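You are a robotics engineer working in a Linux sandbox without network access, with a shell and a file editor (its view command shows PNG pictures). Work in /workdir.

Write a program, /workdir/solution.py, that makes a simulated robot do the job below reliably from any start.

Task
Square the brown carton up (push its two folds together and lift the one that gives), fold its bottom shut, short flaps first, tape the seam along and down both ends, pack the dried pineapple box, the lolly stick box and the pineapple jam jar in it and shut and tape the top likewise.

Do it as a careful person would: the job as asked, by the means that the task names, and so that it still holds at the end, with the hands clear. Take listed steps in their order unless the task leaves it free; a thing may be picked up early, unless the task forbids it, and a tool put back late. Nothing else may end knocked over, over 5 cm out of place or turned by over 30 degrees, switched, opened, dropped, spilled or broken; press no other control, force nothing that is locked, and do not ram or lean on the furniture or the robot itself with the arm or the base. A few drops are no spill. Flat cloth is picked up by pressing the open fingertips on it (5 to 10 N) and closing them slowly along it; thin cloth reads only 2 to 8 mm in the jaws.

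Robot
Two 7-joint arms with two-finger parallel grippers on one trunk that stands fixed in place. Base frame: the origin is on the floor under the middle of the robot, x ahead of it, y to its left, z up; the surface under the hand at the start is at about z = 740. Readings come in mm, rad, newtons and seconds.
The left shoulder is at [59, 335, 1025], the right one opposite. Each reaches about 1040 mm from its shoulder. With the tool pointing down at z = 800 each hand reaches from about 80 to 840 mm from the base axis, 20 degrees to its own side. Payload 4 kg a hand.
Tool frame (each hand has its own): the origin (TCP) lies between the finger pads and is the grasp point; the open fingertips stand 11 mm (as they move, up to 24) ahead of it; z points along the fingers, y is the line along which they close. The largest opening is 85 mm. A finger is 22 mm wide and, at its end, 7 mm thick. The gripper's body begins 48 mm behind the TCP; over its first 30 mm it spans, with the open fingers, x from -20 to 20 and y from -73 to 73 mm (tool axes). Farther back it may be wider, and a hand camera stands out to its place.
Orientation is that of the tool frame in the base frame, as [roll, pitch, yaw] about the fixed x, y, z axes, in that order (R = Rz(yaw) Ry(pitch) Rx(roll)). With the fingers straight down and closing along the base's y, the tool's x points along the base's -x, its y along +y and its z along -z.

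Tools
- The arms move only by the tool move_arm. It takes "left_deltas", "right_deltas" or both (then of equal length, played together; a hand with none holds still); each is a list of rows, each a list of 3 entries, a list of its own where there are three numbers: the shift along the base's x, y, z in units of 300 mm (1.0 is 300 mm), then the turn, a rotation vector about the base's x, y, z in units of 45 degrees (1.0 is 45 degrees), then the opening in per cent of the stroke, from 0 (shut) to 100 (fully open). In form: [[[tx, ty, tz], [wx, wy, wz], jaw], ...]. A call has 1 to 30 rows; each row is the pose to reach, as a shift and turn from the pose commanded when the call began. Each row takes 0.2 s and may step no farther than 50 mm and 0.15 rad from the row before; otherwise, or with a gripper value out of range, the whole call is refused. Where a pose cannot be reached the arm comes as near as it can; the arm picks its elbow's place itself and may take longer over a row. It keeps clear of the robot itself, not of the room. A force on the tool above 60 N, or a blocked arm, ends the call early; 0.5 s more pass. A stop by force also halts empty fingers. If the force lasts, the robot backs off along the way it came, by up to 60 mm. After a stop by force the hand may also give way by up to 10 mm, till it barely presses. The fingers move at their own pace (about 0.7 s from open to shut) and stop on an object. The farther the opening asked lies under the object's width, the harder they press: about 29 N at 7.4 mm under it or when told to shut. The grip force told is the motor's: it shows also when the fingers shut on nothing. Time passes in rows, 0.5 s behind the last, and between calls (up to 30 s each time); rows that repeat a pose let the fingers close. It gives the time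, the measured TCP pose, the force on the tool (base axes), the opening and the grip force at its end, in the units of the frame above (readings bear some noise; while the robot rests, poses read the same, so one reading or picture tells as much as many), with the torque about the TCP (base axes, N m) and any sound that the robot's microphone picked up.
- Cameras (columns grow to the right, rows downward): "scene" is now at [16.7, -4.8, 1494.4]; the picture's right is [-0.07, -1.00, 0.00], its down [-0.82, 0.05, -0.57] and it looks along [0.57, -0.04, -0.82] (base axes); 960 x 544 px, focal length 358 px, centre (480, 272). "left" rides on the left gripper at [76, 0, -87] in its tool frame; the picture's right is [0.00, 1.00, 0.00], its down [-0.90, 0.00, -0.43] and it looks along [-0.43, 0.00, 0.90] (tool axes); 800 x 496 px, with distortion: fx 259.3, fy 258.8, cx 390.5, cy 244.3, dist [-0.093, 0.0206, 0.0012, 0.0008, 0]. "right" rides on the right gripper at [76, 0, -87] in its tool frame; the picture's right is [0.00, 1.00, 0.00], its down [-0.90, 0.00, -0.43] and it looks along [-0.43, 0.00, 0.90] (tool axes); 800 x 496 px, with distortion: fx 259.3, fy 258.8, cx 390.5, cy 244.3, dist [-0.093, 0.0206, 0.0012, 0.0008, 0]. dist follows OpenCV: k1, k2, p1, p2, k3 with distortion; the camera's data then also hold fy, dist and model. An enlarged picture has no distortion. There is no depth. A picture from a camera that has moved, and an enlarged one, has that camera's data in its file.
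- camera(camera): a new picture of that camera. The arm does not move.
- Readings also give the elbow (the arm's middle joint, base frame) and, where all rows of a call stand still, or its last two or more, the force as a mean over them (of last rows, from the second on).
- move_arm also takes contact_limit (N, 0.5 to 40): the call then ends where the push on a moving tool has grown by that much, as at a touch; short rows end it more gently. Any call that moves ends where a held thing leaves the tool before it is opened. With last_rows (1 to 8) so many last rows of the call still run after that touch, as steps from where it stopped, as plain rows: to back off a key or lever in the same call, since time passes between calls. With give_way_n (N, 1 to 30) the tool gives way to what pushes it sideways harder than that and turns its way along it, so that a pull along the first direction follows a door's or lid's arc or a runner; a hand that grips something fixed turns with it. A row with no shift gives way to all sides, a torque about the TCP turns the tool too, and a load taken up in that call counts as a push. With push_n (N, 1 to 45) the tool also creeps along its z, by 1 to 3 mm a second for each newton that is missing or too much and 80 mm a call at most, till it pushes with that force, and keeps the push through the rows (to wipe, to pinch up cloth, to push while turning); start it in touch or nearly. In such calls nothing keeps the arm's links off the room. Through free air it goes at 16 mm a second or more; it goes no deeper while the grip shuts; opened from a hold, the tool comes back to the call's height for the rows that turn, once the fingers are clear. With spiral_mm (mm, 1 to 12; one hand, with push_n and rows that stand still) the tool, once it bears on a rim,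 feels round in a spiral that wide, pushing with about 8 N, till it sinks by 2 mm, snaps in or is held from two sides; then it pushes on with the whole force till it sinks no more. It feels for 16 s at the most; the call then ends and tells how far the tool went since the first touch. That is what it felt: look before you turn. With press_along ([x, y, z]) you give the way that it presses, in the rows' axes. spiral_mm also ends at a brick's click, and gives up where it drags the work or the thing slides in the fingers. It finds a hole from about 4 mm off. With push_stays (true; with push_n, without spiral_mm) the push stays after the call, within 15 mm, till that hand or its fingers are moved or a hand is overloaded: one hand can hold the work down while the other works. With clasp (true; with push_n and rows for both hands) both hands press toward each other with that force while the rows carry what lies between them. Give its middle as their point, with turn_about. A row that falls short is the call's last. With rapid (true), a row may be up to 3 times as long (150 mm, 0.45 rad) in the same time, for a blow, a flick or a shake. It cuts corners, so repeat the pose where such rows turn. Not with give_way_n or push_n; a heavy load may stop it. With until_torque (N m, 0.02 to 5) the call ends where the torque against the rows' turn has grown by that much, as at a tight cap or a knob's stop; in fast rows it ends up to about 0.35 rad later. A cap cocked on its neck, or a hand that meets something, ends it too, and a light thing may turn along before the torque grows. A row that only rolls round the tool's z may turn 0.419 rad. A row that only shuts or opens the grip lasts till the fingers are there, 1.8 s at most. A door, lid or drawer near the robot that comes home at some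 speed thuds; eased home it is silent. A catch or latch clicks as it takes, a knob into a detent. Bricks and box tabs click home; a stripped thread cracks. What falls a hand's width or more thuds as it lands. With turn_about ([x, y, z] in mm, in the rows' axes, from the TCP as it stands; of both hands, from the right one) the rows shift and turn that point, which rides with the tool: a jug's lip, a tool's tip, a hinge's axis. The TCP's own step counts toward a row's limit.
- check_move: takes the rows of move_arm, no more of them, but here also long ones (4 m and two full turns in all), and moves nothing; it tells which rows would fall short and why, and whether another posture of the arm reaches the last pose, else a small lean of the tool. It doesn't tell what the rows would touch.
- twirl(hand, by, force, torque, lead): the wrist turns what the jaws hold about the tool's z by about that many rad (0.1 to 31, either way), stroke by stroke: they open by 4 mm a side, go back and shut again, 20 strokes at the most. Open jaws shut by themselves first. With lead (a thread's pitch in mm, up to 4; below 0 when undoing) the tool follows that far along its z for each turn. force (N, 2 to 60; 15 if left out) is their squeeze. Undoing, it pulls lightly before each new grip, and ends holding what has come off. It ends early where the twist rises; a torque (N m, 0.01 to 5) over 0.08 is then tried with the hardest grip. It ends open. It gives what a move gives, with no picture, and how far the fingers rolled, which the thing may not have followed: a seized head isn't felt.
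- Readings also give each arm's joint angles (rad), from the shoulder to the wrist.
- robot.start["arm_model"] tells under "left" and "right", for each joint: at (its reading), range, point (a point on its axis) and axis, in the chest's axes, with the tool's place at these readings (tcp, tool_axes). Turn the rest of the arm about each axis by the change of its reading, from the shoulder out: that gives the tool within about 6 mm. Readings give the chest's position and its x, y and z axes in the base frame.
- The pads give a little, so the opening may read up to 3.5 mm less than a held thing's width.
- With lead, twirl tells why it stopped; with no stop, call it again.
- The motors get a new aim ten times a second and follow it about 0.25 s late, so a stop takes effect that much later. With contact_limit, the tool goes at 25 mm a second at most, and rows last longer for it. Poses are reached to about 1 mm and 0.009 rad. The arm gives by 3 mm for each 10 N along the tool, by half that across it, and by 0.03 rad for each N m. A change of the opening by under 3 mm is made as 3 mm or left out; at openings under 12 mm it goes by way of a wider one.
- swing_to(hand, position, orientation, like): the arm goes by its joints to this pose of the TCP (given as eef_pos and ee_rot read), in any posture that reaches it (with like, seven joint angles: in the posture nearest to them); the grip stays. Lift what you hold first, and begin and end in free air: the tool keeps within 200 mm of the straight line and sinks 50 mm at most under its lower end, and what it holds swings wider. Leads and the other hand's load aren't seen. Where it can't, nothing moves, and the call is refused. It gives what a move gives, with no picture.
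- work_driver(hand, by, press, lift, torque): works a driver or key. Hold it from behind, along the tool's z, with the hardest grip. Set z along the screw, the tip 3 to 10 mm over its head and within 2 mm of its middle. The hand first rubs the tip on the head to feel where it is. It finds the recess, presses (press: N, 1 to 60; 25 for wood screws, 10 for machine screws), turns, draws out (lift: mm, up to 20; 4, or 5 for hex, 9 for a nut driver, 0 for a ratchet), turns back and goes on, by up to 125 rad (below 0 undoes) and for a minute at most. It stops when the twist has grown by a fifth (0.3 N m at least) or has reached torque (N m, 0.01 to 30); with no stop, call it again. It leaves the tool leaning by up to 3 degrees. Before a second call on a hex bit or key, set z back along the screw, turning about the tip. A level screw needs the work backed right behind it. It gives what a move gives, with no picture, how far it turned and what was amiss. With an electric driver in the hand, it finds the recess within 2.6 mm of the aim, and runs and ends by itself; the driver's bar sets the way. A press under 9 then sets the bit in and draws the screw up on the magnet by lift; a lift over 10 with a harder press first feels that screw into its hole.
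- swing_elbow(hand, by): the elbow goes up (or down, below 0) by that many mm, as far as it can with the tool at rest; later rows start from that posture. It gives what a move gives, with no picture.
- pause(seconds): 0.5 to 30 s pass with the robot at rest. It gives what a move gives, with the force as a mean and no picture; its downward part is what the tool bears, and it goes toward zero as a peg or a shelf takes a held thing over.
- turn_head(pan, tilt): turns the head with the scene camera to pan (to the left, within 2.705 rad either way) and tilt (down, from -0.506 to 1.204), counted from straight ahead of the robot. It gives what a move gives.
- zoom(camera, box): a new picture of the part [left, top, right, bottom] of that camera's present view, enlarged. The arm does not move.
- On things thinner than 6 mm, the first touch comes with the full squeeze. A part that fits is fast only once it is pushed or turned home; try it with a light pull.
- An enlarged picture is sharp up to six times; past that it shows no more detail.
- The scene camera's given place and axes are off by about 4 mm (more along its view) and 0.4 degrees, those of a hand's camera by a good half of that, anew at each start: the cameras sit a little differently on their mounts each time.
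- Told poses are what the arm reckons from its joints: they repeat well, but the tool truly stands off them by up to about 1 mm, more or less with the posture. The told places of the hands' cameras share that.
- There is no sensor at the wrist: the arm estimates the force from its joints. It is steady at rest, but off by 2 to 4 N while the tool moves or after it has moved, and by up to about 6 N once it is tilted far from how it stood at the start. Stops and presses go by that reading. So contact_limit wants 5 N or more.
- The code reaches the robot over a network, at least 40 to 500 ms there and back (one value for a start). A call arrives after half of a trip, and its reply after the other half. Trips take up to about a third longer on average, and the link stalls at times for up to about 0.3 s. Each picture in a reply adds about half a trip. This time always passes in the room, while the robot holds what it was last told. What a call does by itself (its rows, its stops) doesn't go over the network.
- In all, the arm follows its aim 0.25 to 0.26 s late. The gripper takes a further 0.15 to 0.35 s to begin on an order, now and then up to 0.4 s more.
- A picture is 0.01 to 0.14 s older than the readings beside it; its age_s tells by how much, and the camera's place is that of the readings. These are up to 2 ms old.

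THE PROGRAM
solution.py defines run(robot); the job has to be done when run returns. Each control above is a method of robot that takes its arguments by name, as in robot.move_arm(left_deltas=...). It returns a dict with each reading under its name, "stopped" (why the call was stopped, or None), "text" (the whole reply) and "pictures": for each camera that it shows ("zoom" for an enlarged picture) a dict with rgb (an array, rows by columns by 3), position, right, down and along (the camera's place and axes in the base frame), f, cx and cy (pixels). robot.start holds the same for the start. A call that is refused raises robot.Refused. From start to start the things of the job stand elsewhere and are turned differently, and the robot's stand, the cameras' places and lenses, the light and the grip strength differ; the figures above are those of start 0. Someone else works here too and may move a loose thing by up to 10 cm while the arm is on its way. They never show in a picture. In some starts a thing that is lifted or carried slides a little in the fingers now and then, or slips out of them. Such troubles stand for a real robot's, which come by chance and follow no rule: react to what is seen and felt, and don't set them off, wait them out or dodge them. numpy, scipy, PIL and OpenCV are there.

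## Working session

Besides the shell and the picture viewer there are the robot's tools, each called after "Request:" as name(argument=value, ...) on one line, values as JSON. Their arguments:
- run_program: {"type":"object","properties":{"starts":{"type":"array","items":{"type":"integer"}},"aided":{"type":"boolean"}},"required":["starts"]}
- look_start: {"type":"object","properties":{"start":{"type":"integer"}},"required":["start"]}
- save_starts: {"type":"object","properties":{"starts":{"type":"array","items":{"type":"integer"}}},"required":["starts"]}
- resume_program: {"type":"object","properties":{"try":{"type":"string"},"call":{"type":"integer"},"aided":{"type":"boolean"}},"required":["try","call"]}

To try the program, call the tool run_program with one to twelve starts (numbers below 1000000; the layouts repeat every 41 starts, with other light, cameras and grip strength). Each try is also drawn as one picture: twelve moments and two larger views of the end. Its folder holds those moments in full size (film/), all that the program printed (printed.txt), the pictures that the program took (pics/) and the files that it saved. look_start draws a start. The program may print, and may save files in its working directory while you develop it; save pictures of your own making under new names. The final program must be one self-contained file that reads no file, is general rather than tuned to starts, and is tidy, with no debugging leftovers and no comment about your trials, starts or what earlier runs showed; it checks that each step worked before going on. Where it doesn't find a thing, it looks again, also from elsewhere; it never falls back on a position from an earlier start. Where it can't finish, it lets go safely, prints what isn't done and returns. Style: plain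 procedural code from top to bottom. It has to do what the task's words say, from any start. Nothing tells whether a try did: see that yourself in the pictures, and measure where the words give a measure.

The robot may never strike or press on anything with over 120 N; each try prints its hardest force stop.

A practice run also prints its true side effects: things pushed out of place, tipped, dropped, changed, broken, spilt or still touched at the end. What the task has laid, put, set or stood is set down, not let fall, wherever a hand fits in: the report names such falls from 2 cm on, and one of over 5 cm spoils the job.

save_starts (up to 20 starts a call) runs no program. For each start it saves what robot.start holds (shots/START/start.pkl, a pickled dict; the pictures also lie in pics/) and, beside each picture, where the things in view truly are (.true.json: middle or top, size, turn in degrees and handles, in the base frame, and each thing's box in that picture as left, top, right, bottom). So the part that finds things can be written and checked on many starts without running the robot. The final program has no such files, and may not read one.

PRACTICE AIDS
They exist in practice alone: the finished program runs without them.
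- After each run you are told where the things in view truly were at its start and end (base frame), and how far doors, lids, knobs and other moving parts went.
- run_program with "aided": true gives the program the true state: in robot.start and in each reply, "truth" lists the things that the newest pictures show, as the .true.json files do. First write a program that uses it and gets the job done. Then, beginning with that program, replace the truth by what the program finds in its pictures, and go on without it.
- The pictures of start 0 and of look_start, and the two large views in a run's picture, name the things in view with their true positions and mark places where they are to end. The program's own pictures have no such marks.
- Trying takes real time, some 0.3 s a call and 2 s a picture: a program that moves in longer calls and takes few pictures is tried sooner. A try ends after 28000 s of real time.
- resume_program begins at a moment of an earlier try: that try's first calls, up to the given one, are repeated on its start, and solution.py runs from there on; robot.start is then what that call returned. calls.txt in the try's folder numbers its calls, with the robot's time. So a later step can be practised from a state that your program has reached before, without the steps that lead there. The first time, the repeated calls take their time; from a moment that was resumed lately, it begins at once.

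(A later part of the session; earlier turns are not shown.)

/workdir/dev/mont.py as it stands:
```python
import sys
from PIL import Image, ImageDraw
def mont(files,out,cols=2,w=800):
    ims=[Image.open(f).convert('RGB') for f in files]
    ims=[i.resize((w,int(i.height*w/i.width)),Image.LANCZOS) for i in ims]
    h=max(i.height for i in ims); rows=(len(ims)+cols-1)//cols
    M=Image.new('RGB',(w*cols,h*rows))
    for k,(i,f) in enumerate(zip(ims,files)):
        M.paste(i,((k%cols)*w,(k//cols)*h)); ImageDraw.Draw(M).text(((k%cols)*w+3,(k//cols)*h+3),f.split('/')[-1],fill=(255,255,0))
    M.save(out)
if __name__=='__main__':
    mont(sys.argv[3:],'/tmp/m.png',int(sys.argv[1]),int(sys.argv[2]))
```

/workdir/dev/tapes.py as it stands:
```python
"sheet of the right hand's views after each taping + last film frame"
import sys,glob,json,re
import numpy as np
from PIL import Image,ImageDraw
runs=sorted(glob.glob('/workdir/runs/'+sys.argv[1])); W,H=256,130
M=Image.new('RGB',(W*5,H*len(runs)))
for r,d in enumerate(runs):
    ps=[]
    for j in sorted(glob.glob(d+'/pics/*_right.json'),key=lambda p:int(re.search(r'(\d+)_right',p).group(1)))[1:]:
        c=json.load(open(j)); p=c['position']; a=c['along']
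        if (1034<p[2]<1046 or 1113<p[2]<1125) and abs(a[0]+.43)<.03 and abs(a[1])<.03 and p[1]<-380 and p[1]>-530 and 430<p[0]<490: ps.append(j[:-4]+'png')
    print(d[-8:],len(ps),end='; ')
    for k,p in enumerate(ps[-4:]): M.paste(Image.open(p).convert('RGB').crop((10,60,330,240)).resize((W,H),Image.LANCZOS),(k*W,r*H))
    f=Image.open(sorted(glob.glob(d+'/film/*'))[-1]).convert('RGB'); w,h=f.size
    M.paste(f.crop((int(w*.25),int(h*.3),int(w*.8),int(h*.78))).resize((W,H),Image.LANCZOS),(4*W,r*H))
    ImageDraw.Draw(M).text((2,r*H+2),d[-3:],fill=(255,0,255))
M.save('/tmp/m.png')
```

Request:
run_program(starts=[562,563,564,565,566,569,570,572,573,574,575,576])

```text
start 562: the program ran to its end; ended at 1170 s after 446 calls; force stops 0; side effects: none; picture: runs/080_start562/film.png
truly, at the start (base frame, mm): brown carton middle [503.0, -13.0, 742.0], turned -113.0 degrees; dried pineapple box middle [500.0, 321.0, 764.0], turned -151.0 degrees; brown carton inside top [464.0, 3.0, 823.0], turned -113.0 degrees; lolly stick box middle [459.0, 395.0, 759.0], turned -151.0 degrees; pineapple jam jar middle [538.0, 251.0, 774.0], turned -151.0 degrees; brown carton back wall middle [442.0, -161.0, 751.0], turned to 178.0 degrees (shut 90.0, open 0.0); brown carton back bottom flap middle [360.0, -127.0, 751.0], turned to 0.0 degrees (shut 90.0, open 0.0); brown carton left wall middle [515.0, 14.0, 748.0], turned to 2.0 degrees (shut 90.0, open 0.0); brown carton front bottom flap middle [421.0, 21.0, 742.0], turned to 0.0 degrees (shut 90.0, open 0.0); brown carton left bottom flap middle [436.0, 47.0, 748.0], turned to 0.0 degrees (shut 90.0, open 0.0); teal goods tray middle [497.0, 325.0, 745.0], turned -151.0 degrees; brown carton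 back top flap middle [524.0, -195.0, 751.0], turned to 0.0 degrees (shut 90.0, open 0.0); brown carton front top flap middle [585.0, -48.0, 742.0], turned to 0.0 degrees (shut 90.0, open 0.0); brown carton left top flap middle [593.0, -18.0, 748.0], turned to 0.0 degrees (shut 90.0, open 0.0); red tape gun middle [549.0, -421.0, 769.0], turned 31.0 degrees
truly, at the end (base frame, mm): brown carton middle [512.0, -190.0, 790.0], turned -90.0 degrees; lolly stick box middle [428.0, -230.0, 802.0], turned -90.0 degrees; pineapple jam jar middle [428.0, -127.0, 777.0], turned 23.0 degrees; brown carton right top flap middle [430.0, -261.0, 834.0], turned to 90.0 degrees (shut 90.0, open 0.0); brown carton right wall middle [429.0, -302.0, 790.0], turned to 89.7 degrees (shut 90.0, open 0.0); red tape gun middle [549.0, -423.0, 769.0], turned 31.0 degrees; brown carton front top flap middle [471.0, -190.0, 838.0], turned to 90.3 degrees (shut 90.0, open 0.0); brown carton back top flap middle [389.0, -190.0, 838.0], turned to 90.3 degrees (shut 90.0, open 0.0); teal goods tray middle [497.0, 325.0, 745.0], turned -151.0 degrees; brown carton back wall middle [348.0, -190.0, 790.0], turned to 90.3 degrees (shut 90.0, open 0.0); brown carton left top flap middle [430.0, -119.0, 834.0], turned to 90.0 degrees (shut 90.0, open 0.0); brown carton back bottom flap middle [389.0, -190.0, 742.0], turned to 90.0 degrees (shut 90.0, open 0.0)
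truly, parts that move: brown carton back wall turns from 90 (shut) to 0 (open) degrees: 178 at the start, 49.4 to 178 on the way, 90.3 at the end; brown carton back bottom flap turns from 90 (shut) to 0 (open) degrees: 0 at the start, 0 to 90.3 on the way, 90 at the end; brown carton left wall turns from 90 (shut) to 0 (open) degrees: 2 at the start, 2 to 130.6 on the way, 89.7 at the end; brown carton front bottom flap turns from 90 (shut) to 0 (open) degrees: 0 at the start, 0 to 90.5 on the way, 90 at the end; brown carton left bottom flap turns from 90 (shut) to 0 (open) degrees: 0 at the start, 0 to 93.7 on the way, 89.7 at the end; brown carton back top flap turns from 90 (shut) to 0 (open) degrees: 0 at the start, -2.3 to 90.3 on the way, 90.3 at the end; brown carton front top flap turns from 90 (shut) to 0 (open) degrees: 0 at the start, -1.2 to 90.5 on the way, 90.3 at the end; brown carton left top flap turns from 90 (shut) to 0 (open) degrees: 0 at the start, 0 to 93.8 on the way, 90 at the end
The carton is packed and taped.

start 563: the program ran to its end; ended at 1111 s after 432 calls; force stops 0; side effects: none; picture: runs/080_start563/film.png
truly, at the start (base frame, mm): brown carton middle [503.0, -144.0, 742.0], turned -113.0 degrees; dried pineapple box middle [461.0, 170.0, 764.0], turned 142.0 degrees; brown carton inside top [464.0, -128.0, 823.0], turned -113.0 degrees; lolly stick box middle [514.0, 236.0, 759.0], turned 142.0 degrees; pineapple jam jar middle [411.0, 107.0, 774.0], turned 142.0 degrees; brown carton left wall middle [514.0, -116.0, 748.0], turned to 2.0 degrees (shut 90.0, open 0.0); brown carton left top flap middle [593.0, -149.0, 748.0], turned to 0.0 degrees (shut 90.0, open 0.0); brown carton front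 top flap middle [585.0, -178.0, 742.0], turned to 0.0 degrees (shut 90.0, open 0.0); brown carton back wall middle [441.0, -292.0, 751.0], turned to 178.0 degrees (shut 90.0, open 0.0); brown carton back top flap middle [523.0, -326.0, 751.0], turned to 0.0 degrees (shut 90.0, open 0.0); brown carton left bottom flap middle [436.0, -83.0, 748.0], turned to 0.0 degrees (shut 90.0, open 0.0); brown carton front bottom flap middle [421.0, -110.0, 742.0], turned to 0.0 degrees (shut 90.0, open 0.0); teal goods tray middle [464.0, 174.0, 745.0], turned 142.0 degrees; brown carton back bottom flap middle [359.0, -257.0, 751.0], turned to 0.0 degrees (shut 90.0, open 0.0); carton leaflet middle [811.0, -226.0, 873.0], turned -81.0 degrees
truly, at the end (base frame, mm): brown carton middle [511.0, -199.0, 790.0], turned -90.0 degrees; lolly stick box middle [427.0, -240.0, 802.0], turned -90.0 degrees; pineapple jam jar middle [428.0, -134.0, 777.0], turned -26.0 degrees; brown carton right top flap middle [428.0, -272.0, 834.0], turned to 90.0 degrees (shut 90.0, open 0.0); brown carton right wall middle [429.0, -313.0, 790.0], turned to 88.1 degrees (shut 90.0, open 0.0); brown carton back top flap middle [388.0, -203.0, 838.0], turned to 90.3 degrees (shut 90.0, open 0.0); brown carton front top flap middle [471.0, -198.0, 838.0], turned to 90.3 degrees (shut 90.0, open 0.0); red tape gun middle [488.0, -619.0, 769.0], turned 25.0 degrees; brown carton right bottom flap middle [428.0, -272.0, 745.0], turned to 89.7 degrees (shut 90.0, open 0.0); brown carton back wall middle [348.0, -203.0, 790.0], turned to 91.9 degrees (shut 90.0, open 0.0); brown carton left top flap middle [431.0, -130.0, 834.0], turned to 90.0 degrees (shut 90.0, open 0.0)
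truly, parts that move: brown carton left wall turns from 90 (shut) to 0 (open) degrees: 2 at the start, 2 to 130 on the way, 88.1 at the end; brown carton left top flap turns from 90 (shut) to 0 (open) degrees: 0 at the start, 0 to 94.8 on the way, 90 at the end; brown carton front top flap turns from 90 (shut) to 0 (open) degrees: 0 at the start, -1.9 to 90.4 on the way, 90.3 at the end; brown carton back wall turns from 90 (shut) to 0 (open) degrees: 178 at the start, 50 to 178 on the way, 91.9 at the end; brown carton back top flap turns from 90 (shut) to 0 (open) degrees: 0 at the start, -1.2 to 90.3 on the way, 90.3 at the end; brown carton left bottom flap turns from 90 (shut) to 0 (open) degrees: 0 at the start, 0 to 94.5 on the way, 89.7 at the end; brown carton front bottom flap turns from 90 (shut) to 0 (open) degrees: 0 at the start, -0.7 to 90.4 on the way, 90 at the end; brown carton back bottom flap turns from 90 (shut) to 0 (open) degrees: 0 at the start, -1.1 to 90.3 on the way, 90 at the end
The carton is packed and taped.

start 564: the program ran to its end; ended at 1272 s after 514 calls; force stops 0; side effects: none; picture: runs/080_start564/film.png
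truly, at the start (base frame, mm): brown carton middle [509.0, -174.0, 742.0], turned -112.0 degrees; dried pineapple box middle [613.0, 120.0, 764.0], turned -158.0 degrees; brown carton inside top [470.0, -159.0, 823.0], turned -112.0 degrees; lolly stick box middle [581.0, 199.0, 759.0], turned -158.0 degrees; pineapple jam jar middle [642.0, 45.0, 774.0], turned -158.0 degrees; brown carton back wall middle [449.0, -323.0, 751.0], turned to 178.0 degrees (shut 90.0, open 0.0); brown carton back top flap middle [532.0, -356.0, 751.0], turned to 0.0 degrees (shut 90.0, open 0.0); brown carton back bottom flap middle [367.0, -289.0, 751.0], turned to 0.0 degrees (shut 90.0, open 0.0); brown carton left wall middle [520.0, -146.0, 748.0], turned to 2.0 degrees (shut 90.0, open 0.0); brown carton front top flap middle [591.0, -207.0, 742.0], turned to 0.0 degrees (shut 90.0, open 0.0); brown carton front bottom flap middle [426.0, -141.0, 742.0], turned to 0.0 degrees (shut 90.0, open 0.0); brown carton left top flap middle [599.0, -178.0, 748.0], turned to 0.0 degrees (shut 90.0, open 0.0); brown carton left bottom flap middle [441.0, -115.0, 748.0], turned to 0.0 degrees (shut 90.0, open 0.0); teal goods tray middle [611.0, 124.0, 745.0], turned -158.0 degrees; red tape gun middle [537.0, -527.0, 769.0], turned 2.0 degrees; carton leaflet middle [865.0, -308.0, 873.0], turned -98.0 degrees
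truly, at the end (base frame, mm): brown carton middle [511.0, -224.0, 790.0], turned -90.0 degrees; lolly stick box middle [428.0, -265.0, 802.0], turned -90.0 degrees; pineapple jam jar middle [428.0, -161.0, 777.0], turned 2.0 degrees; brown carton right top flap middle [428.0, -298.0, 834.0], turned to 90.0 degrees (shut 90.0, open 0.0); brown carton right wall middle [429.0, -338.0, 790.0], turned to 88.2 degrees (shut 90.0, open 0.0); brown carton back top flap middle [388.0, -229.0, 838.0], turned to 90.3 degrees (shut 90.0, open 0.0); brown carton front top flap middle [471.0, -224.0, 838.0], turned to 90.3 degrees (shut 90.0, open 0.0); red tape gun middle [535.0, -527.0, 769.0], turned 2.0 degrees; brown carton back wall middle [348.0, -229.0, 790.0], turned to 91.8 degrees (shut 90.0, open 0.0); brown carton left top flap middle [431.0, -155.0, 834.0], turned to 90.0 degrees (shut 90.0, open 0.0)
truly, parts that move: brown carton back wall turns from 90 (shut) to 0 (open) degrees: 178 at the start, 49.5 to 178 on the way, 91.8 at the end; brown carton back top flap turns from 90 (shut) to 0 (open) degrees: 0 at the start, -0.7 to 90.3 on the way, 90.3 at the end; brown carton back bottom flap turns from 90 (shut) to 0 (open) degrees: 0 at the start, 0 to 90.3 on the way, 90 at the end; brown carton left wall turns from 90 (shut) to 0 (open) degrees: 2 at the start, 2 to 130.5 on the way, 88.2 at the end; brown carton front top flap turns from 90 (shut) to 0 (open) degrees: 0 at the start, -1.3 to 90.4 on the way, 90.3 at the end; brown carton front bottom flap turns from 90 (shut) to 0 (open) degrees: 0 at the start, 0 to 90.4 on the way, 90 at the end; brown carton left top flap turns from 90 (shut) to 0 (open) degrees: 0 at the start, 0 to 94.6 on the way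, 90 at the end; brown carton left bottom flap turns from 90 (shut) to 0 (open) degrees: 0 at the start, 0 to 94.8 on the way, 89.7 at the end
While trying to tape the bottom to the other end: stopped in row 22 (right hand): the held thing left the tool
The carton is packed and taped.

start 565: the program ran to its end; ended at 1507 s after 673 calls; force stops 0; side effects: none; picture: runs/080_start565/film.png
truly, at the start (base frame, mm): brown carton middle [447.0, -170.0, 742.0], turned -80.0 degrees; dried pineapple box middle [452.0, 183.0, 764.0], turned 68.0 degrees; brown carton inside top [406.0, -177.0, 823.0], turned -80.0 degrees; lolly stick box middle [531.0, 151.0, 759.0], turned 68.0 degrees; pineapple jam jar middle [378.0, 212.0, 774.0], turned 68.0 degrees; brown carton left wall middle [442.0, -140.0, 748.0], turned to 2.0 degrees (shut 90.0, open 0.0); brown carton front top flap middle [535.0, -155.0, 742.0], turned to 0.0 degrees (shut 90.0, open 0.0); brown carton left top flap middle [526.0, -126.0, 748.0], turned to 0.0 degrees (shut 90.0, open 0.0); brown carton back wall middle [474.0, -327.0, 751.0], turned to 178.0 degrees (shut 90.0, open 0.0); brown carton back top flap middle [562.0, -313.0, 751.0], turned to 0.0 degrees (shut 90.0, open 0.0); teal goods tray middle [457.0, 181.0, 745.0], turned 68.0 degrees; brown carton left bottom flap middle [359.0, -154.0, 748.0], turned to 0.0 degrees (shut 90.0, open 0.0); brown carton front bottom flap middle [360.0, -184.0, 742.0], turned to 0.0 degrees (shut 90.0, open 0.0); brown carton back bottom flap middle [386.0, -342.0, 751.0], turned to 0.0 degrees (shut 90.0, open 0.0); carton leaflet middle [810.0, -249.0, 873.0], turned -96.0 degrees; red tape gun middle [435.0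, -569.0, 769.0], turned 7.0 degrees
truly, at the end (base frame, mm): brown carton middle [511.0, -201.0, 790.0], turned -90.0 degrees; lolly stick box middle [427.0, -242.0, 802.0], turned -90.0 degrees; pineapple jam jar middle [427.0, -131.0, 777.0], turned -95.0 degrees; brown carton right top flap middle [428.0, -274.0, 834.0], turned to 90.0 degrees (shut 90.0, open 0.0); brown carton right wall middle [429.0, -315.0, 790.0], turned to 88.2 degrees (shut 90.0, open 0.0); red tape gun middle [434.0, -566.0, 769.0], turned 8.0 degrees; brown carton back top flap middle [388.0, -205.0, 838.0], turned to 90.3 degrees (shut 90.0, open 0.0); brown carton front top flap middle [470.0, -201.0, 838.0], turned to 90.3 degrees (shut 90.0, open 0.0); brown carton back wall middle [348.0, -205.0, 790.0], turned to 91.8 degrees (shut 90.0, open 0.0); brown carton left top flap middle [431.0, -132.0, 834.0], turned to 90.0 degrees (shut 90.0, open 0.0); teal goods tray middle [457.0, 181.0, 745.0], turned 68.0 degrees
truly, parts that move: brown carton left wall turns from 90 (shut) to 0 (open) degrees: 2 at the start, 2 to 130.3 on the way, 88.2 at the end; brown carton front top flap turns from 90 (shut) to 0 (open) degrees: 0 at the start, -4.6 to 90.4 on the way, 90.3 at the end; brown carton left top flap turns from 90 (shut) to 0 (open) degrees: 0 at the start, 0 to 94.2 on the way, 90 at the end; brown carton back wall turns from 90 (shut) to 0 (open) degrees: 178 at the start, 49.7 to 178 on the way, 91.8 at the end; brown carton back top flap turns from 90 (shut) to 0 (open) degrees: 0 at the start, -4.2 to 90.3 on the way, 90.3 at the end; brown carton left bottom flap turns from 90 (shut) to 0 (open) degrees: 0 at the start, 0 to 94.3 on the way, 89.7 at the end;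 brown carton front bottom flap turns from 90 (shut) to 0 (open) degrees: 0 at the start, 0 to 90.4 on the way, 90 at the end; brown carton back bottom flap turns from 90 (shut) to 0 (open) degrees: 0 at the start, 0 to 90.3 on the way, 90 at the end
While trying to tape the bottom to one end: stopped in row 8 (right hand): the held thing left the tool
While trying to tape the bottom to one end: stopped in row 5 (right hand): the held thing left the tool
While trying to tape the bottom to the other end: stopped in row 9 (right hand): the held thing left the tool
While trying to tape the bottom to the other end: stopped in row 6 (right hand): the held thing left the tool
The carton is packed and taped.

start 566: the program ran to its end; ended at 1018 s after 445 calls; force stops 0; side effects: none; picture: runs/080_start566/film.png
truly, at the start (base frame, mm): brown carton middle [505.0, -119.0, 742.0], turned -82.0 degrees; dried pineapple box middle [542.0, 154.0, 764.0], turned -4.0 degrees; brown carton inside top [464.0, -126.0, 823.0], turned -82.0 degrees; lolly stick box middle [537.0, 69.0, 759.0], turned -4.0 degrees; pineapple jam jar middle [547.0, 233.0, 774.0], turned -4.0 degrees; brown carton back wall middle [529.0, -278.0, 751.0], turned to 178.0 degrees (shut 90.0, open 0.0); brown carton back bottom flap middle [441.0, -291.0, 751.0], turned to 0.0 degrees (shut 90.0, open 0.0); brown carton back top flap middle [617.0, -265.0, 751.0], turned to 0.0 degrees (shut 90.0, open 0.0); brown carton left wall middle [501.0, -90.0, 748.0], turned to 2.0 degrees (shut 90.0, open 0.0); brown carton front bottom flap middle [418.0, -132.0, 742.0], turned to 0.0 degrees (shut 90.0, open 0.0); brown carton left bottom flap middle [417.0, -102.0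, 748.0], turned to 0.0 degrees (shut 90.0, open 0.0); brown carton front top flap middle [593.0, -106.0, 742.0], turned to 0.0 degrees (shut 90.0, open 0.0); brown carton left top flap middle [585.0, -77.0, 748.0], turned to 0.0 degrees (shut 90.0, open 0.0); teal goods tray middle [542.0, 149.0, 745.0], turned -4.0 degrees; carton leaflet middle [810.0, -213.0, 873.0], turned -96.0 degrees; red tape gun middle [473.0, -511.0, 769.0], turned 25.0 degrees
truly, at the end (base frame, mm): brown carton middle [511.0, -199.0, 790.0], turned -90.0 degrees; dried pineapple box middle [429.0, -236.0, 767.0], turned 91.0 degrees; brown carton inside top [430.0, -198.0, 748.0], turned -90.0 degrees; lolly stick box middle [430.0, -235.0, 802.0], turned 91.0 degrees; pineapple jam jar middle [428.0, -135.0, 777.0], turned 171.0 degrees; brown carton right top flap middle [428.0, -271.0, 834.0], turned to 90.0 degrees (shut 90.0, open 0.0); brown carton right wall middle [429.0, -311.0, 790.0], turned to 88.9 degrees (shut 90.0, open 0.0); red tape gun middle [471.0, -512.0, 769.0], turned 25.0 degrees; brown carton front top flap middle [471.0, -198.0, 838.0], turned to 90.3 degrees (shut 90.0, open 0.0); brown carton back top flap middle [388.0, -201.0, 838.0], turned to 90.3 degrees (shut 90.0, open 0.0); brown carton back wall middle [348.0, -201.0, 790.0], turned to 91.1 degrees (shut 90.0, open 0.0); brown carton left top flap middle [430.0, -128.0, 834.0], turned to 90.0 degrees (shut 90.0, open 0.0)
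truly, parts that move: brown carton back wall turns from 90 (shut) to 0 (open) degrees: 178 at the start, 50.3 to 178 on the way, 91.1 at the end; brown carton back bottom flap turns from 90 (shut) to 0 (open) degrees: 0 at the start, 0 to 90.3 on the way, 90 at the end; brown carton back top flap turns from 90 (shut) to 0 (open) degrees: 0 at the start, -1.1 to 90.3 on the way, 90.3 at the end; brown carton left wall turns from 90 (shut) to 0 (open) degrees: 2 at the start, 2 to 129.7 on the way, 88.9 at the end; brown carton front bottom flap turns from 90 (shut) to 0 (open) degrees: 0 at the start, 0 to 90.4 on the way, 90 at the end; brown carton left bottom flap turns from 90 (shut) to 0 (open) degrees: 0 at the start, 0 to 94.1 on the way, 89.7 at the end; brown carton front top flap turns from 90 (shut) to 0 (open) degrees: 0 at the start, -0.9 to 90.4 on the way, 90.3 at the end; brown carton left top flap turns from 90 (shut) to 0 (open) degrees: 0 at the start, 0 to 93.8 on the way, 90 at the end
The carton is packed and taped.

start 569: the program ran to its end; ended at 1186 s after 497 calls; force stops 0; side effects: none; picture: runs/080_start569/film.png
truly, at the start (base frame, mm): brown carton middle [513.0, -82.0, 742.0], turned -112.0 degrees; dried pineapple box middle [533.0, 156.0, 764.0], turned -95.0 degrees; brown carton inside top [473.0, -66.0, 823.0], turned -112.0 degrees; lolly stick box middle [448.0, 163.0, 759.0], turned -95.0 degrees; pineapple jam jar middle [613.0, 149.0, 774.0], turned -95.0 degrees; teal goods tray middle [528.0, 156.0, 745.0], turned -95.0 degrees; brown carton back wall middle [453.0, -230.0, 751.0], turned to 178.0 degrees (shut 90.0, open 0.0); brown carton back top flap middle [536.0, -263.0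, 751.0], turned to 0.0 degrees (shut 90.0, open 0.0); brown carton back bottom flap middle [371.0, -197.0, 751.0], turned to 0.0 degrees (shut 90.0, open 0.0); brown carton left bottom flap middle [445.0, -22.0, 748.0], turned to 0.0 degrees (shut 90.0, open 0.0); brown carton left wall middle [524.0, -54.0, 748.0], turned to 2.0 degrees (shut 90.0, open 0.0); brown carton front top flap middle [595.0, -115.0, 742.0], turned to 0.0 degrees (shut 90.0, open 0.0); brown carton front bottom flap middle [430.0, -49.0, 742.0], turned to 0.0 degrees (shut 90.0, open 0.0); brown carton left top flap middle [603.0, -85.0, 748.0], turned to 0.0 degrees (shut 90.0, open 0.0); carton leaflet middle [814.0, -128.0, 873.0], turned -86.0 degrees; red tape gun middle [441.0, -588.0, 769.0], turned 12.0 degrees
truly, at the end (base frame, mm): brown carton middle [512.0, -201.0, 790.0], turned -90.0 degrees; lolly stick box middle [428.0, -239.0, 802.0], turned 90.0 degrees; pineapple jam jar middle [428.0, -136.0, 777.0], turned 69.0 degrees; brown carton right top flap middle [429.0, -272.0, 834.0], turned to 90.0 degrees (shut 90.0, open 0.0); brown carton right wall middle [429.0, -312.0, 790.0], turned to 89.8 degrees (shut 90.0, open 0.0); brown carton front top flap middle [471.0, -200.0, 838.0], turned to 90.3 degrees (shut 90.0, open 0.0); brown carton back top flap middle [388.0, -200.0, 838.0], turned to 90.3 degrees (shut 90.0, open 0.0); red tape gun middle [446.0, -599.0, 769.0], turned 0.0 degrees; brown carton back wall middle [348.0, -200.0, 790.0], turned to 90.2 degrees (shut 90.0, open 0.0); brown carton left top flap middle [430.0, -129.0, 834.0], turned to 90.0 degrees (shut 90.0, open 0.0)
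truly, parts that move: brown carton back wall turns from 90 (shut) to 0 (open) degrees: 178 at the start, 50 to 178 on the way, 90.2 at the end; brown carton back top flap turns from 90 (shut) to 0 (open) degrees: 0 at the start, -1.3 to 90.3 on the way, 90.3 at the end; brown carton back bottom flap turns from 90 (shut) to 0 (open) degrees: 0 at the start, 0 to 90.3 on the way, 90 at the end; brown carton left bottom flap turns from 90 (shut) to 0 (open) degrees: 0 at the start, 0 to 94.4 on the way, 89.7 at the end; brown carton left wall turns from 90 (shut) to 0 (open) degrees: 2 at the start, 2 to 130 on the way, 89.8 at the end; brown carton front top flap turns from 90 (shut) to 0 (open) degrees: 0 at the start, -4.2 to 90.5 on the way, 90.3 at the end; brown carton front bottom flap turns from 90 (shut) to 0 (open) degrees: 0 at the start, 0 to 90.4 on the way, 90 at the end; brown carton left top flap turns from 90 (shut) to 0 (open) degrees: 0 at the start, 0 to 93.4 on the way, 90 at the end
While trying to tape the bottom to one end: stopped in row 6 (right hand): the held thing left the tool
While trying to tape the top to one end: stopped in row 30 (right hand): the held thing left the tool
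The carton is packed and taped.

start 570: the program ran to its end; ended at 1058 s after 427 calls; force stops 0; side effects: none; picture: runs/080_start570/film.png
truly, at the start (base frame, mm): brown carton middle [475.0, -83.0, 742.0], turned -81.0 degrees; dried pineapple box middle [578.0, 201.0, 764.0], turned 113.0 degrees; brown carton inside top [434.0, -90.0, 823.0], turned -81.0 degrees; lolly stick box middle [656.0, 235.0, 759.0], turned 113.0 degrees; pineapple jam jar middle [505.0, 170.0, 774.0], turned 113.0 degrees; teal goods tray middle [583.0, 203.0, 745.0], turned 113.0 degrees; brown carton left bottom flap middle [387.0, -67.0, 748.0], turned to 0.0 degrees (shut 90.0, open 0.0); brown carton left wall middle [471.0, -54.0, 748.0], turned to 2.0 degrees (shut 90.0, open 0.0); brown carton front bottom flap middle [388.0, -98.0, 742.0], turned to 0.0 degrees (shut 90.0, open 0.0); brown carton back bottom flap middle [413.0, -255.0, 751.0], turned to 0.0 degrees (shut 90.0, open 0.0); brown carton back wall middle [501.0, -241.0, 751.0], turned to 178.0 degrees (shut 90.0, open 0.0); brown carton left top flap middle [554.0, -40.0, 748.0], turned to 0.0 degrees (shut 90.0, open 0.0); brown carton front top flap middle [563.0, -69.0, 742.0], turned to 0.0 degrees (shut 90.0, open 0.0); brown carton back top flap middle [589.0, -227.0, 751.0], turned to 0.0 degrees (shut 90.0, open 0.0)
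truly, at the end (base frame, mm): brown carton middle [512.0, -198.0, 790.0], turned -90.0 degrees; lolly stick box middle [427.0, -241.0, 802.0], turned -90.0 degrees; pineapple jam jar middle [428.0, -133.0, 777.0], turned -66.0 degrees; brown carton right top flap middle [429.0, -272.0, 834.0], turned to 90.0 degrees (shut 90.0, open 0.0); brown carton right wall middle [430.0, -313.0, 790.0], turned to 87.7 degrees (shut 90.0, open 0.0); red tape gun middle [466.0, -545.0, 769.0], turned -4.0 degrees; brown carton back top flap middle [389.0, -204.0, 838.0], turned to 90.3 degrees (shut 90.0, open 0.0); brown carton front top flap middle [471.0, -198.0, 838.0], turned to 90.3 degrees (shut 90.0, open 0.0); brown carton right bottom flap middle [429.0, -272.0, 745.0], turned to 89.7 degrees (shut 90.0, open 0.0); brown carton back wall middle [348.0, -204.0, 790.0], turned to 92.3 degrees (shut 90.0, open 0.0); brown carton left top flap middle [432.0, -130.0, 834.0], turned to 90.0 degrees (shut 90.0, open 0.0)
truly, parts that move: brown carton left bottom flap turns from 90 (shut) to 0 (open) degrees: 0 at the start, 0 to 94.6 on the way, 89.7 at the end; brown carton left wall turns from 90 (shut) to 0 (open) degrees: 2 at the start, 2 to 129.7 on the way, 87.7 at the end; brown carton front bottom flap turns from 90 (shut) to 0 (open) degrees: 0 at the start, 0 to 90.4 on the way, 90 at the end; brown carton back bottom flap turns from 90 (shut) to 0 (open) degrees: 0 at the start, 0 to 90.3 on the way, 90 at the end; brown carton back wall turns from 90 (shut) to 0 (open) degrees: 178 at the start, 50.3 to 178 on the way, 92.3 at the end; brown carton left top flap turns from 90 (shut) to 0 (open) degrees: 0 at the start, 0 to 94.8 on the way, 90 at the end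; brown carton front top flap turns from 90 (shut) to 0 (open) degrees: 0 at the start, -1.1 to 90.4 on the way, 90.3 at the end; brown carton back top flap turns from 90 (shut) to 0 (open) degrees: 0 at the start, -1.3 to 90.3 on the way, 90.3 at the end
The carton is packed and taped.

start 572: the program ran to its end; ended at 1088 s after 443 calls; force stops 0; side effects: none; picture: runs/080_start572/film.png
truly, at the start (base frame, mm): brown carton middle [455.0, -23.0, 742.0], turned -110.0 degrees; dried pineapple box middle [453.0, 277.0, 764.0], turned -28.0 degrees; brown carton inside top [415.0, -9.0, 823.0], turned -110.0 degrees; lolly stick box middle [413.0, 202.0, 759.0], turned -28.0 degrees; pineapple jam jar middle [491.0, 347.0, 774.0], turned -28.0 degrees; brown carton back top flap middle [484.0, -204.0, 751.0], turned to 0.0 degrees (shut 90.0, open 0.0); brown carton front top flap middle [539.0, -54.0, 742.0], turned to 0.0 degrees (shut 90.0, open 0.0); brown carton left top flap middle [545.0, -24.0, 748.0], turned to 0.0 degrees (shut 90.0, open 0.0); brown carton back wall middle [401.0, -174.0, 751.0], turned to 178.0 degrees (shut 90.0, open 0.0); carton leaflet middle [759.0, -157.0, 873.0], turned -95.0 degrees; brown carton left wall middle [465.0, 5.0, 748.0], turned to 2.0 degrees (shut 90.0, open 0.0); brown carton back bottom flap middle [317.0, -144.0, 751.0], turned to 0.0 degrees (shut 90.0, open 0.0); brown carton front bottom flap middle [372.0, 7.0, 742.0], turned to 0.0 degrees (shut 90.0, open 0.0); brown carton left bottom flap middle [385.0, 34.0, 748.0], turned to 0.0 degrees (shut 90.0, open 0.0); teal goods tray middle [451.0, 273.0, 745.0], turned -28.0 degrees; red tape gun middle [401.0, -387.0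, 769.0], turned 6.0 degrees
truly, at the end (base frame, mm): brown carton middle [510.0, -152.0, 790.0], turned -90.0 degrees; brown carton inside top [429.0, -151.0, 748.0], turned -90.0 degrees; lolly stick box middle [427.0, -189.0, 802.0], turned 90.0 degrees; pineapple jam jar middle [427.0, -86.0, 777.0], turned 153.0 degrees; red tape gun middle [401.0, -386.0, 769.0], turned 7.0 degrees; brown carton right top flap middle [427.0, -225.0, 834.0], turned to 90.0 degrees (shut 90.0, open 0.0); brown carton right wall middle [428.0, -266.0, 790.0], turned to 88.2 degrees (shut 90.0, open 0.0); brown carton back top flap middle [388.0, -156.0, 838.0], turned to 90.3 degrees (shut 90.0, open 0.0); brown carton front top flap middle [470.0, -151.0, 838.0], turned to 90.3 degrees (shut 90.0, open 0.0); teal goods tray middle [451.0, 273.0, 745.0], turned -28.0 degrees; brown carton right bottom flap middle [427.0, -225.0, 745.0], turned to 89.7 degrees (shut 90.0, open 0.0); brown carton back wall middle [347.0, -156.0, 790.0], turned to 91.8 degrees (shut 90.0, open 0.0)
truly, parts that move: brown carton back top flap turns from 90 (shut) to 0 (open) degrees: 0 at the start, -1.2 to 90.3 on the way, 90.3 at the end; brown carton front top flap turns from 90 (shut) to 0 (open) degrees: 0 at the start, -1.4 to 90.4 on the way, 90.3 at the end; brown carton left top flap turns from 90 (shut) to 0 (open) degrees: 0 at the start, 0 to 94.3 on the way, 90 at the end; brown carton back wall turns from 90 (shut) to 0 (open) degrees: 178 at the start, 49.4 to 178 on the way, 91.8 at the end; brown carton left wall turns from 90 (shut) to 0 (open) degrees: 2 at the start, 2 to 130.6 on the way, 88.2 at the end; brown carton back bottom flap turns from 90 (shut) to 0 (open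) degrees: 0 at the start, 0 to 90.3 on the way, 90 at the end; brown carton front bottom flap turns from 90 (shut) to 0 (open) degrees: 0 at the start, 0 to 90.4 on the way, 90 at the end; brown carton left bottom flap turns from 90 (shut) to 0 (open) degrees: 0 at the start, 0 to 94.2 on the way, 89.7 at the end
The carton is packed and taped.

start 573: the program ran to its end; ended at 1171 s after 551 calls; force stops 0; side effects: none; picture: runs/080_start573/film.png
truly, at the start (base frame, mm): brown carton middle [392.0, -122.0, 742.0], turned -51.0 degrees; dried pineapple box middle [513.0, 178.0, 764.0], turned 63.0 degrees; brown carton inside top [359.0, -148.0, 823.0], turned -51.0 degrees; lolly stick box middle [589.0, 140.0, 759.0], turned 63.0 degrees; pineapple jam jar middle [442.0, 214.0, 774.0], turned 63.0 degrees; brown carton back top flap middle [561.0, -191.0, 751.0], turned to 0.0 degrees (shut 90.0, open 0.0); brown carton back wall middle [491.0, -247.0, 751.0], turned to 178.0 degrees (shut 90.0, open 0.0); teal goods tray middle [518.0, 176.0, 745.0], turned 63.0 degrees; brown carton back bottom flap middle [422.0, -302.0, 751.0], turned to 0.0 degrees (shut 90.0, open 0.0); brown carton front top flap middle [461.0, -66.0, 742.0], turned to 0.0 degrees (shut 90.0, open 0.0); brown carton left top flap middle [439.0, -45.0, 748.0], turned to 0.0 degrees (shut 90.0, open 0.0); brown carton left wall middle [373.0, -98.0, 748.0], turned to 2.0 degrees (shut 90.0, open 0.0); carton leaflet middle [764.0, -257.0, 873.0], turned -77.0 degrees; brown carton front bottom flap middle [322.0, -177.0, 742.0], turned to 0.0 degrees (shut 90.0, open 0.0); brown carton left bottom flap middle [306.0, -151.0, 748.0], turned to 0.0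 degrees (shut 90.0, open 0.0); red tape gun middle [432.0, -537.0, 769.0], turned 24.0 degrees
truly, at the end (base frame, mm): brown carton middle [347.0, -201.0, 790.0], turned 89.0 degrees; dried pineapple box middle [430.0, -159.0, 767.0], turned 90.0 degrees; brown carton inside top [429.0, -202.0, 748.0], turned 89.0 degrees; lolly stick box middle [575.0, 80.0, 806.0], turned 26.0 degrees; pineapple jam jar middle [442.0, 213.0, 774.0], turned 63.0 degrees; brown carton left top flap middle [428.0, -311.0, 875.0], turned to 0.0 degrees (shut 90.0, open 0.0); brown carton left wall middle [428.0, -311.0, 790.0], turned to 87.7 degrees (shut 90.0, open 0.0); brown carton back top flap middle [511.0, -197.0, 879.0], turned to 0.0 degrees (shut 90.0, open 0.0); brown carton front top flap middle [348.0, -201.0, 879.0], turned to 1.1 degrees (shut 90.0, open 0.0); red tape gun middle [435.0, -598.0, 769.0], turned 0.0 degrees; brown carton left bottom flap middle [427.0, -270.0, 746.0], turned to 89.9 degrees (shut 90.0, open 0.0); brown carton back wall middle [511.0, -197.0, 790.0], turned to 92.3 degrees (shut 90.0, open 0.0); brown carton right top flap middle [430.0, -87.0, 875.0], turned to -0.0 degrees (shut 90.0, open 0.0); brown carton front bottom flap middle [388.0, -202.0, 742.0], turned to 90.2 degrees (shut 90.0, open 0.0); brown carton back bottom flap middle [470.0, -196.0, 742.0], turned to 90.2 degrees (shut 90.0, open 0.0)
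truly, parts that move: brown carton back top flap turns from 90 (shut) to 0 (open) degrees: 0 at the start, -1.6 to 2.7 on the way, 0 at the end; brown carton back wall turns from 90 (shut) to 0 (open) degrees: 178 at the start, 49.5 to 178 on the way, 92.3 at the end; brown carton back bottom flap turns from 90 (shut) to 0 (open) degrees: 0 at the start, 0 to 90.3 on the way, 90.2 at the end; brown carton front top flap turns from 90 (shut) to 0 (open) degrees: 0 at the start, -1.6 to 2.7 on the way, 1.1 at the end; brown carton left top flap turns from 90 (shut) to 0 (open) degrees: 0 at the start, 0 to 0 on the way, 0 at the end; brown carton left wall turns from 90 (shut) to 0 (open) degrees: 2 at the start, 2 to 130.5 on the way, 87.7 at the end; brown carton front bottom flap turns from 90 (shut) to 0 (open) degrees: 0 at the start, 0 to 90.4 on the way, 90.2 at the end; brown carton left bottom flap turns from 90 (shut) to 0 (open) degrees: 0 at the start, 0 to 94.2 on the way, 89.9 at the end
While trying to pack the lolly stick box: stopped in row 9 (left hand): the held thing left the tool
While trying to pack the lolly stick box: the lolly stick box is not to be found
While trying to pack the lolly stick box: the fingers met something on their way down to the lolly stick box
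While trying to pack the lolly stick box: the lolly stick box is not to be found
While trying to pack the lolly stick box: the fingers met something on their way down to the lolly stick box
While trying to pack the lolly stick box: the lolly stick box is not to be found
While trying to pack the lolly stick box: the fingers met something on their way down to the lolly stick box
While trying to pack the lolly stick box: the lolly stick box is not to be found
While trying to pack the lolly stick box: the fingers met something on their way down to the lolly stick box
While trying to pack the lolly stick box: the lolly stick box is not to be found
While trying to pack the lolly stick box: the fingers met something on their way down to the lolly stick box
While trying to pack the lolly stick box: the lolly stick box is not to be found
Not done: pack the lolly stick box; pack the pineapple jam jar; fold the top shut; tape the top to one end; turn the carton end for end; tape the top to the other end; put the gun back

start 574: the program ran to its end; ended at 1057 s after 445 calls; force stops 0; side effects: none; picture: runs/080_start574/film.png
truly, at the start (base frame, mm): brown carton middle [475.0, -175.0, 742.0], turned -84.0 degrees; dried pineapple box middle [589.0, 125.0, 764.0], turned -166.0 degrees; brown carton inside top [433.0, -179.0, 823.0], turned -84.0 degrees; lolly stick box middle [569.0, 207.0, 759.0], turned -166.0 degrees; pineapple jam jar middle [608.0, 47.0, 774.0], turned -166.0 degrees; teal goods tray middle [588.0, 130.0, 745.0], turned -166.0 degrees; brown carton back wall middle [492.0, -334.0, 751.0], turned to 178.0 degrees (shut 90.0, open 0.0); brown carton back bottom flap middle [404.0, -343.0, 751.0], turned to 0.0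 degrees (shut 90.0, open 0.0); brown carton back top flap middle [580.0, -324.0, 751.0], turned to 0.0 degrees (shut 90.0, open 0.0); brown carton front bottom flap middle [387.0, -184.0, 742.0], turned to 0.0 degrees (shut 90.0, open 0.0); brown carton left wall middle [472.0, -145.0, 748.0], turned to 2.0 degrees (shut 90.0, open 0.0); brown carton left bottom flap middle [388.0, -154.0, 748.0], turned to 0.0 degrees (shut 90.0, open 0.0); brown carton front top flap middle [564.0, -165.0, 742.0], turned to 0.0 degrees (shut 90.0, open 0.0); red tape gun middle [455.0, -505.0, 769.0], turned -9.0 degrees; brown carton left top flap middle [557.0, -136.0, 748.0], turned to 0.0 degrees (shut 90.0, open 0.0); carton leaflet middle [815.0, -288.0, 873.0], turned -99.0 degrees
truly, at the end (base frame, mm): brown carton middle [512.0, -214.0, 790.0], turned -90.0 degrees; dried pineapple box middle [427.0, -256.0, 767.0], turned -89.0 degrees; lolly stick box middle [427.0, -254.0, 802.0], turned -90.0 degrees; pineapple jam jar middle [427.0, -153.0, 777.0], turned -1.0 degrees; brown carton right top flap middle [428.0, -288.0, 834.0], turned to 90.0 degrees (shut 90.0, open 0.0); brown carton right wall middle [429.0, -328.0, 790.0], turned to 88.2 degrees (shut 90.0, open 0.0); red tape gun middle [457.0, -502.0, 769.0], turned -8.0 degrees; brown carton back top flap middle [389.0, -219.0, 838.0], turned to 90.3 degrees (shut 90.0, open 0.0); brown carton front top flap middle [471.0, -214.0, 838.0], turned to 90.3 degrees (shut 90.0, open 0.0); brown carton back wall middle [348.0, -219.0, 790.0], turned to 91.8 degrees (shut 90.0, open 0.0); brown carton left top flap middle [431.0, -145.0, 834.0], turned to 90.0 degrees (shut 90.0, open 0.0)
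truly, parts that move: brown carton back wall turns from 90 (shut) to 0 (open) degrees: 178 at the start, 49.8 to 178 on the way, 91.8 at the end; brown carton back bottom flap turns from 90 (shut) to 0 (open) degrees: 0 at the start, 0 to 90.3 on the way, 90 at the end; brown carton back top flap turns from 90 (shut) to 0 (open) degrees: 0 at the start, -1.1 to 90.3 on the way, 90.3 at the end; brown carton front bottom flap turns from 90 (shut) to 0 (open) degrees: 0 at the start, 0 to 90.4 on the way, 90 at the end; brown carton left wall turns from 90 (shut) to 0 (open) degrees: 2 at the start, 2 to 130.2 on the way, 88.2 at the end; brown carton left bottom flap turns from 90 (shut) to 0 (open) degrees: 0 at the start, 0 to 93.7 on the way, 89.7 at the end; brown carton front top flap turns from 90 (shut) to 0 (open) degrees: 0 at the start, -1.7 to 90.4 on the way, 90.3 at the end; brown carton left top flap turns from 90 (shut) to 0 (open) degrees: 0 at the start, 0 to 93.6 on the way, 90 at the end
The carton is packed and taped.

start 575: the program ran to its end; ended at 1055 s after 428 calls; force stops 0; side effects: none; picture: runs/080_start575/film.png
truly, at the start (base frame, mm): brown carton middle [496.0, -41.0, 742.0], turned -99.0 degrees; dried pineapple box middle [570.0, 239.0, 764.0], turned 130.0 degrees; brown carton inside top [455.0, -35.0, 823.0], turned -99.0 degrees; lolly stick box middle [635.0, 293.0, 759.0], turned 130.0 degrees; pineapple jam jar middle [508.0, 188.0, 774.0], turned 130.0 degrees; teal goods tray middle [574.0, 242.0, 745.0], turned 130.0 degrees; brown carton back wall middle [472.0, -199.0, 751.0], turned to 178.0 degrees (shut 90.0, open 0.0); brown carton back bottom flap middle [384.0, -186.0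, 751.0], turned to 0.0 degrees (shut 90.0, open 0.0); brown carton front bottom flap middle [408.0, -28.0, 742.0], turned to 0.0 degrees (shut 90.0, open 0.0); brown carton left wall middle [501.0, -12.0, 748.0], turned to 2.0 degrees (shut 90.0, open 0.0); brown carton left bottom flap middle [417.0, 1.0, 748.0], turned to 0.0 degrees (shut 90.0, open 0.0); brown carton back top flap middle [560.0, -213.0, 751.0], turned to 0.0 degrees (shut 90.0, open 0.0); brown carton front top flap middle [584.0, -55.0, 742.0], turned to 0.0 degrees (shut 90.0, open 0.0); brown carton left top flap middle [585.0, -24.0, 748.0], turned to 0.0 degrees (shut 90.0, open 0.0); red tape gun middle [469.0, -437.0, 769.0], turned -2.0 degrees; carton leaflet middle [810.0, -150.0, 873.0], turned -90.0 degrees
truly, at the end (base frame, mm): brown carton middle [511.0, -199.0, 790.0], turned -90.0 degrees; lolly stick box middle [428.0, -238.0, 802.0], turned -89.0 degrees; pineapple jam jar middle [427.0, -135.0, 777.0], turned -51.0 degrees; brown carton right top flap middle [428.0, -272.0, 834.0], turned to 90.0 degrees (shut 90.0, open 0.0); red tape gun middle [468.0, -437.0, 769.0], turned -1.0 degrees; brown carton right wall middle [429.0, -313.0, 790.0], turned to 88.2 degrees (shut 90.0, open 0.0); brown carton back top flap middle [388.0, -203.0, 838.0], turned to 90.3 degrees (shut 90.0, open 0.0); brown carton front top flap middle [470.0, -199.0, 838.0], turned to 90.3 degrees (shut 90.0, open 0.0); brown carton right bottom flap middle [428.0, -272.0, 745.0], turned to 89.7 degrees (shut 90.0, open 0.0); brown carton back wall middle [347.0, -203.0, 790.0], turned to 91.8 degrees (shut 90.0, open 0.0); brown carton left top flap middle [431.0, -130.0, 834.0], turned to 90.0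 degrees (shut 90.0, open 0.0); teal goods tray middle [574.0, 242.0, 745.0], turned 130.0 degrees; brown carton back bottom flap middle [388.0, -203.0, 742.0], turned to 90.0 degrees (shut 90.0, open 0.0)
truly, parts that move: brown carton back wall turns from 90 (shut) to 0 (open) degrees: 178 at the start, 50 to 178 on the way, 91.8 at the end; brown carton back bottom flap turns from 90 (shut) to 0 (open) degrees: 0 at the start, 0 to 90.3 on the way, 90 at the end; brown carton front bottom flap turns from 90 (shut) to 0 (open) degrees: 0 at the start, 0 to 90.4 on the way, 90 at the end; brown carton left wall turns from 90 (shut) to 0 (open) degrees: 2 at the start, 2 to 130 on the way, 88.2 at the end; brown carton left bottom flap turns from 90 (shut) to 0 (open) degrees: 0 at the start, 0 to 93.6 on the way, 89.7 at the end; brown carton back top flap turns from 90 (shut) to 0 (open) degrees: 0 at the start, -1.5 to 90.3 on the way, 90.3 at the end; brown carton front top flap turns from 90 (shut) to 0 (open) degrees: 0 at the start, -1.6 to 90.4 on the way, 90.3 at the end; brown carton left top flap turns from 90 (shut) to 0 (open) degrees: 0 at the start, 0 to 94.5 on the way, 90 at the end
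The carton is packed and taped.

start 576: the program ran to its end; ended at 1166 s after 424 calls; force stops 0; side effects: none; picture: runs/080_start576/film.png
truly, at the start (base frame, mm): brown carton middle [445.0, -242.0, 742.0], turned -87.0 degrees; dried pineapple box middle [608.0, 119.0, 764.0], turned 161.0 degrees; brown carton inside top [403.0, -245.0, 823.0], turned -87.0 degrees; lolly stick box middle [636.0, 199.0, 759.0], turned 161.0 degrees; pineapple jam jar middle [582.0, 43.0, 774.0], turned 161.0 degrees; teal goods tray middle [610.0, 124.0, 745.0], turned 161.0 degrees; brown carton back wall middle [455.0, -402.0, 751.0], turned to 178.0 degrees (shut 90.0, open 0.0); brown carton left wall middle [443.0, -212.0, 748.0], turned to 2.0 degrees (shut 90.0, open 0.0); brown carton back bottom flap middle [366.0, -407.0, 751.0], turned to 0.0 degrees (shut 90.0, open 0.0); brown carton back top flap middle [544.0, -397.0, 751.0], turned to 0.0 degrees (shut 90.0, open 0.0); brown carton front bottom flap middle [357.0, -248.0, 742.0], turned to 0.0 degrees (shut 90.0, open 0.0); brown carton left bottom flap middle [359.0, -217.0, 748.0], turned to 0.0 degrees (shut 90.0, open 0.0); brown carton left top flap middle [528.0, -207.0, 748.0], turned to 0.0 degrees (shut 90.0, open 0.0); brown carton front top flap middle [534.0, -237.0, 742.0], turned to 0.0 degrees (shut 90.0, open 0.0)
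truly, at the end (base frame, mm): brown carton middle [512.0, -216.0, 790.0], turned -90.0 degrees; dried pineapple box middle [428.0, -257.0, 767.0], turned -90.0 degrees; lolly stick box middle [428.0, -258.0, 802.0], turned -90.0 degrees; pineapple jam jar middle [428.0, -154.0, 777.0], turned -30.0 degrees; brown carton right top flap middle [429.0, -289.0, 834.0], turned to 90.0 degrees (shut 90.0, open 0.0); brown carton right wall middle [430.0, -330.0, 790.0], turned to 88.0 degrees (shut 90.0, open 0.0); brown carton back top flap middle [389.0, -221.0, 838.0], turned to 90.3 degrees (shut 90.0, open 0.0); brown carton front top flap middle [471.0, -215.0, 838.0], turned to 90.3 degrees (shut 90.0, open 0.0); brown carton right bottom flap middle [429.0, -289.0, 745.0], turned to 89.7 degrees (shut 90.0, open 0.0); brown carton back wall middle [348.0, -221.0, 790.0], turned to 92.0 degrees (shut 90.0, open 0.0); brown carton left top flap middle [432.0, -147.0, 834.0], turned to 90.0 degrees (shut 90.0, open 0.0); red tape gun middle [490.0, -689.0, 769.0], turned 32.0 degrees; brown carton back bottom flap middle [389.0, -221.0, 742.0], turned to 90.0 degrees (shut 90.0, open 0.0)
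truly, parts that move: brown carton back wall turns from 90 (shut) to 0 (open) degrees: 178 at the start, 49.5 to 178 on the way, 92 at the end; brown carton left wall turns from 90 (shut) to 0 (open) degrees: 2 at the start, 2 to 130.5 on the way, 88 at the end; brown carton back bottom flap turns from 90 (shut) to 0 (open) degrees: 0 at the start, -0.4 to 90.3 on the way, 90 at the end; brown carton back top flap turns from 90 (shut) to 0 (open) degrees: 0 at the start, -1.4 to 90.3 on the way, 90.3 at the end; brown carton front bottom flap turns from 90 (shut) to 0 (open) degrees: 0 at the start, 0 to 90.4 on the way, 90 at the end; brown carton left bottom flap turns from 90 (shut) to 0 (open) degrees: 0 at the start, 0 to 94.6 on the way, 89.7 at the end; brown carton left top flap turns from 90 (shut) to 0 (open) degrees: 0 at the start, 0 to 94.1 on the way, 90 at the end; brown carton front top flap turns from 90 (shut) to 0 (open) degrees: 0 at the start, -1.6 to 90.4 on the way, 90.3 at the end
The carton is packed and taped.
```

```bash
cd /workdir; cmp solution.py final_v3.py && echo same; python3 dev/mont.py 3 600 $(ls runs/080_start573/pics/*.png | tail -6); cp /tmp/m.png /tmp/m573.png; python3 dev/tapes.py '080_*'
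```

```text
same
start562 4; start563 4; start564 4; start565 4; start566 4; start569 4; start570 4; start572 4; start573 2; start574 4; start575 4; start576 4; 
```

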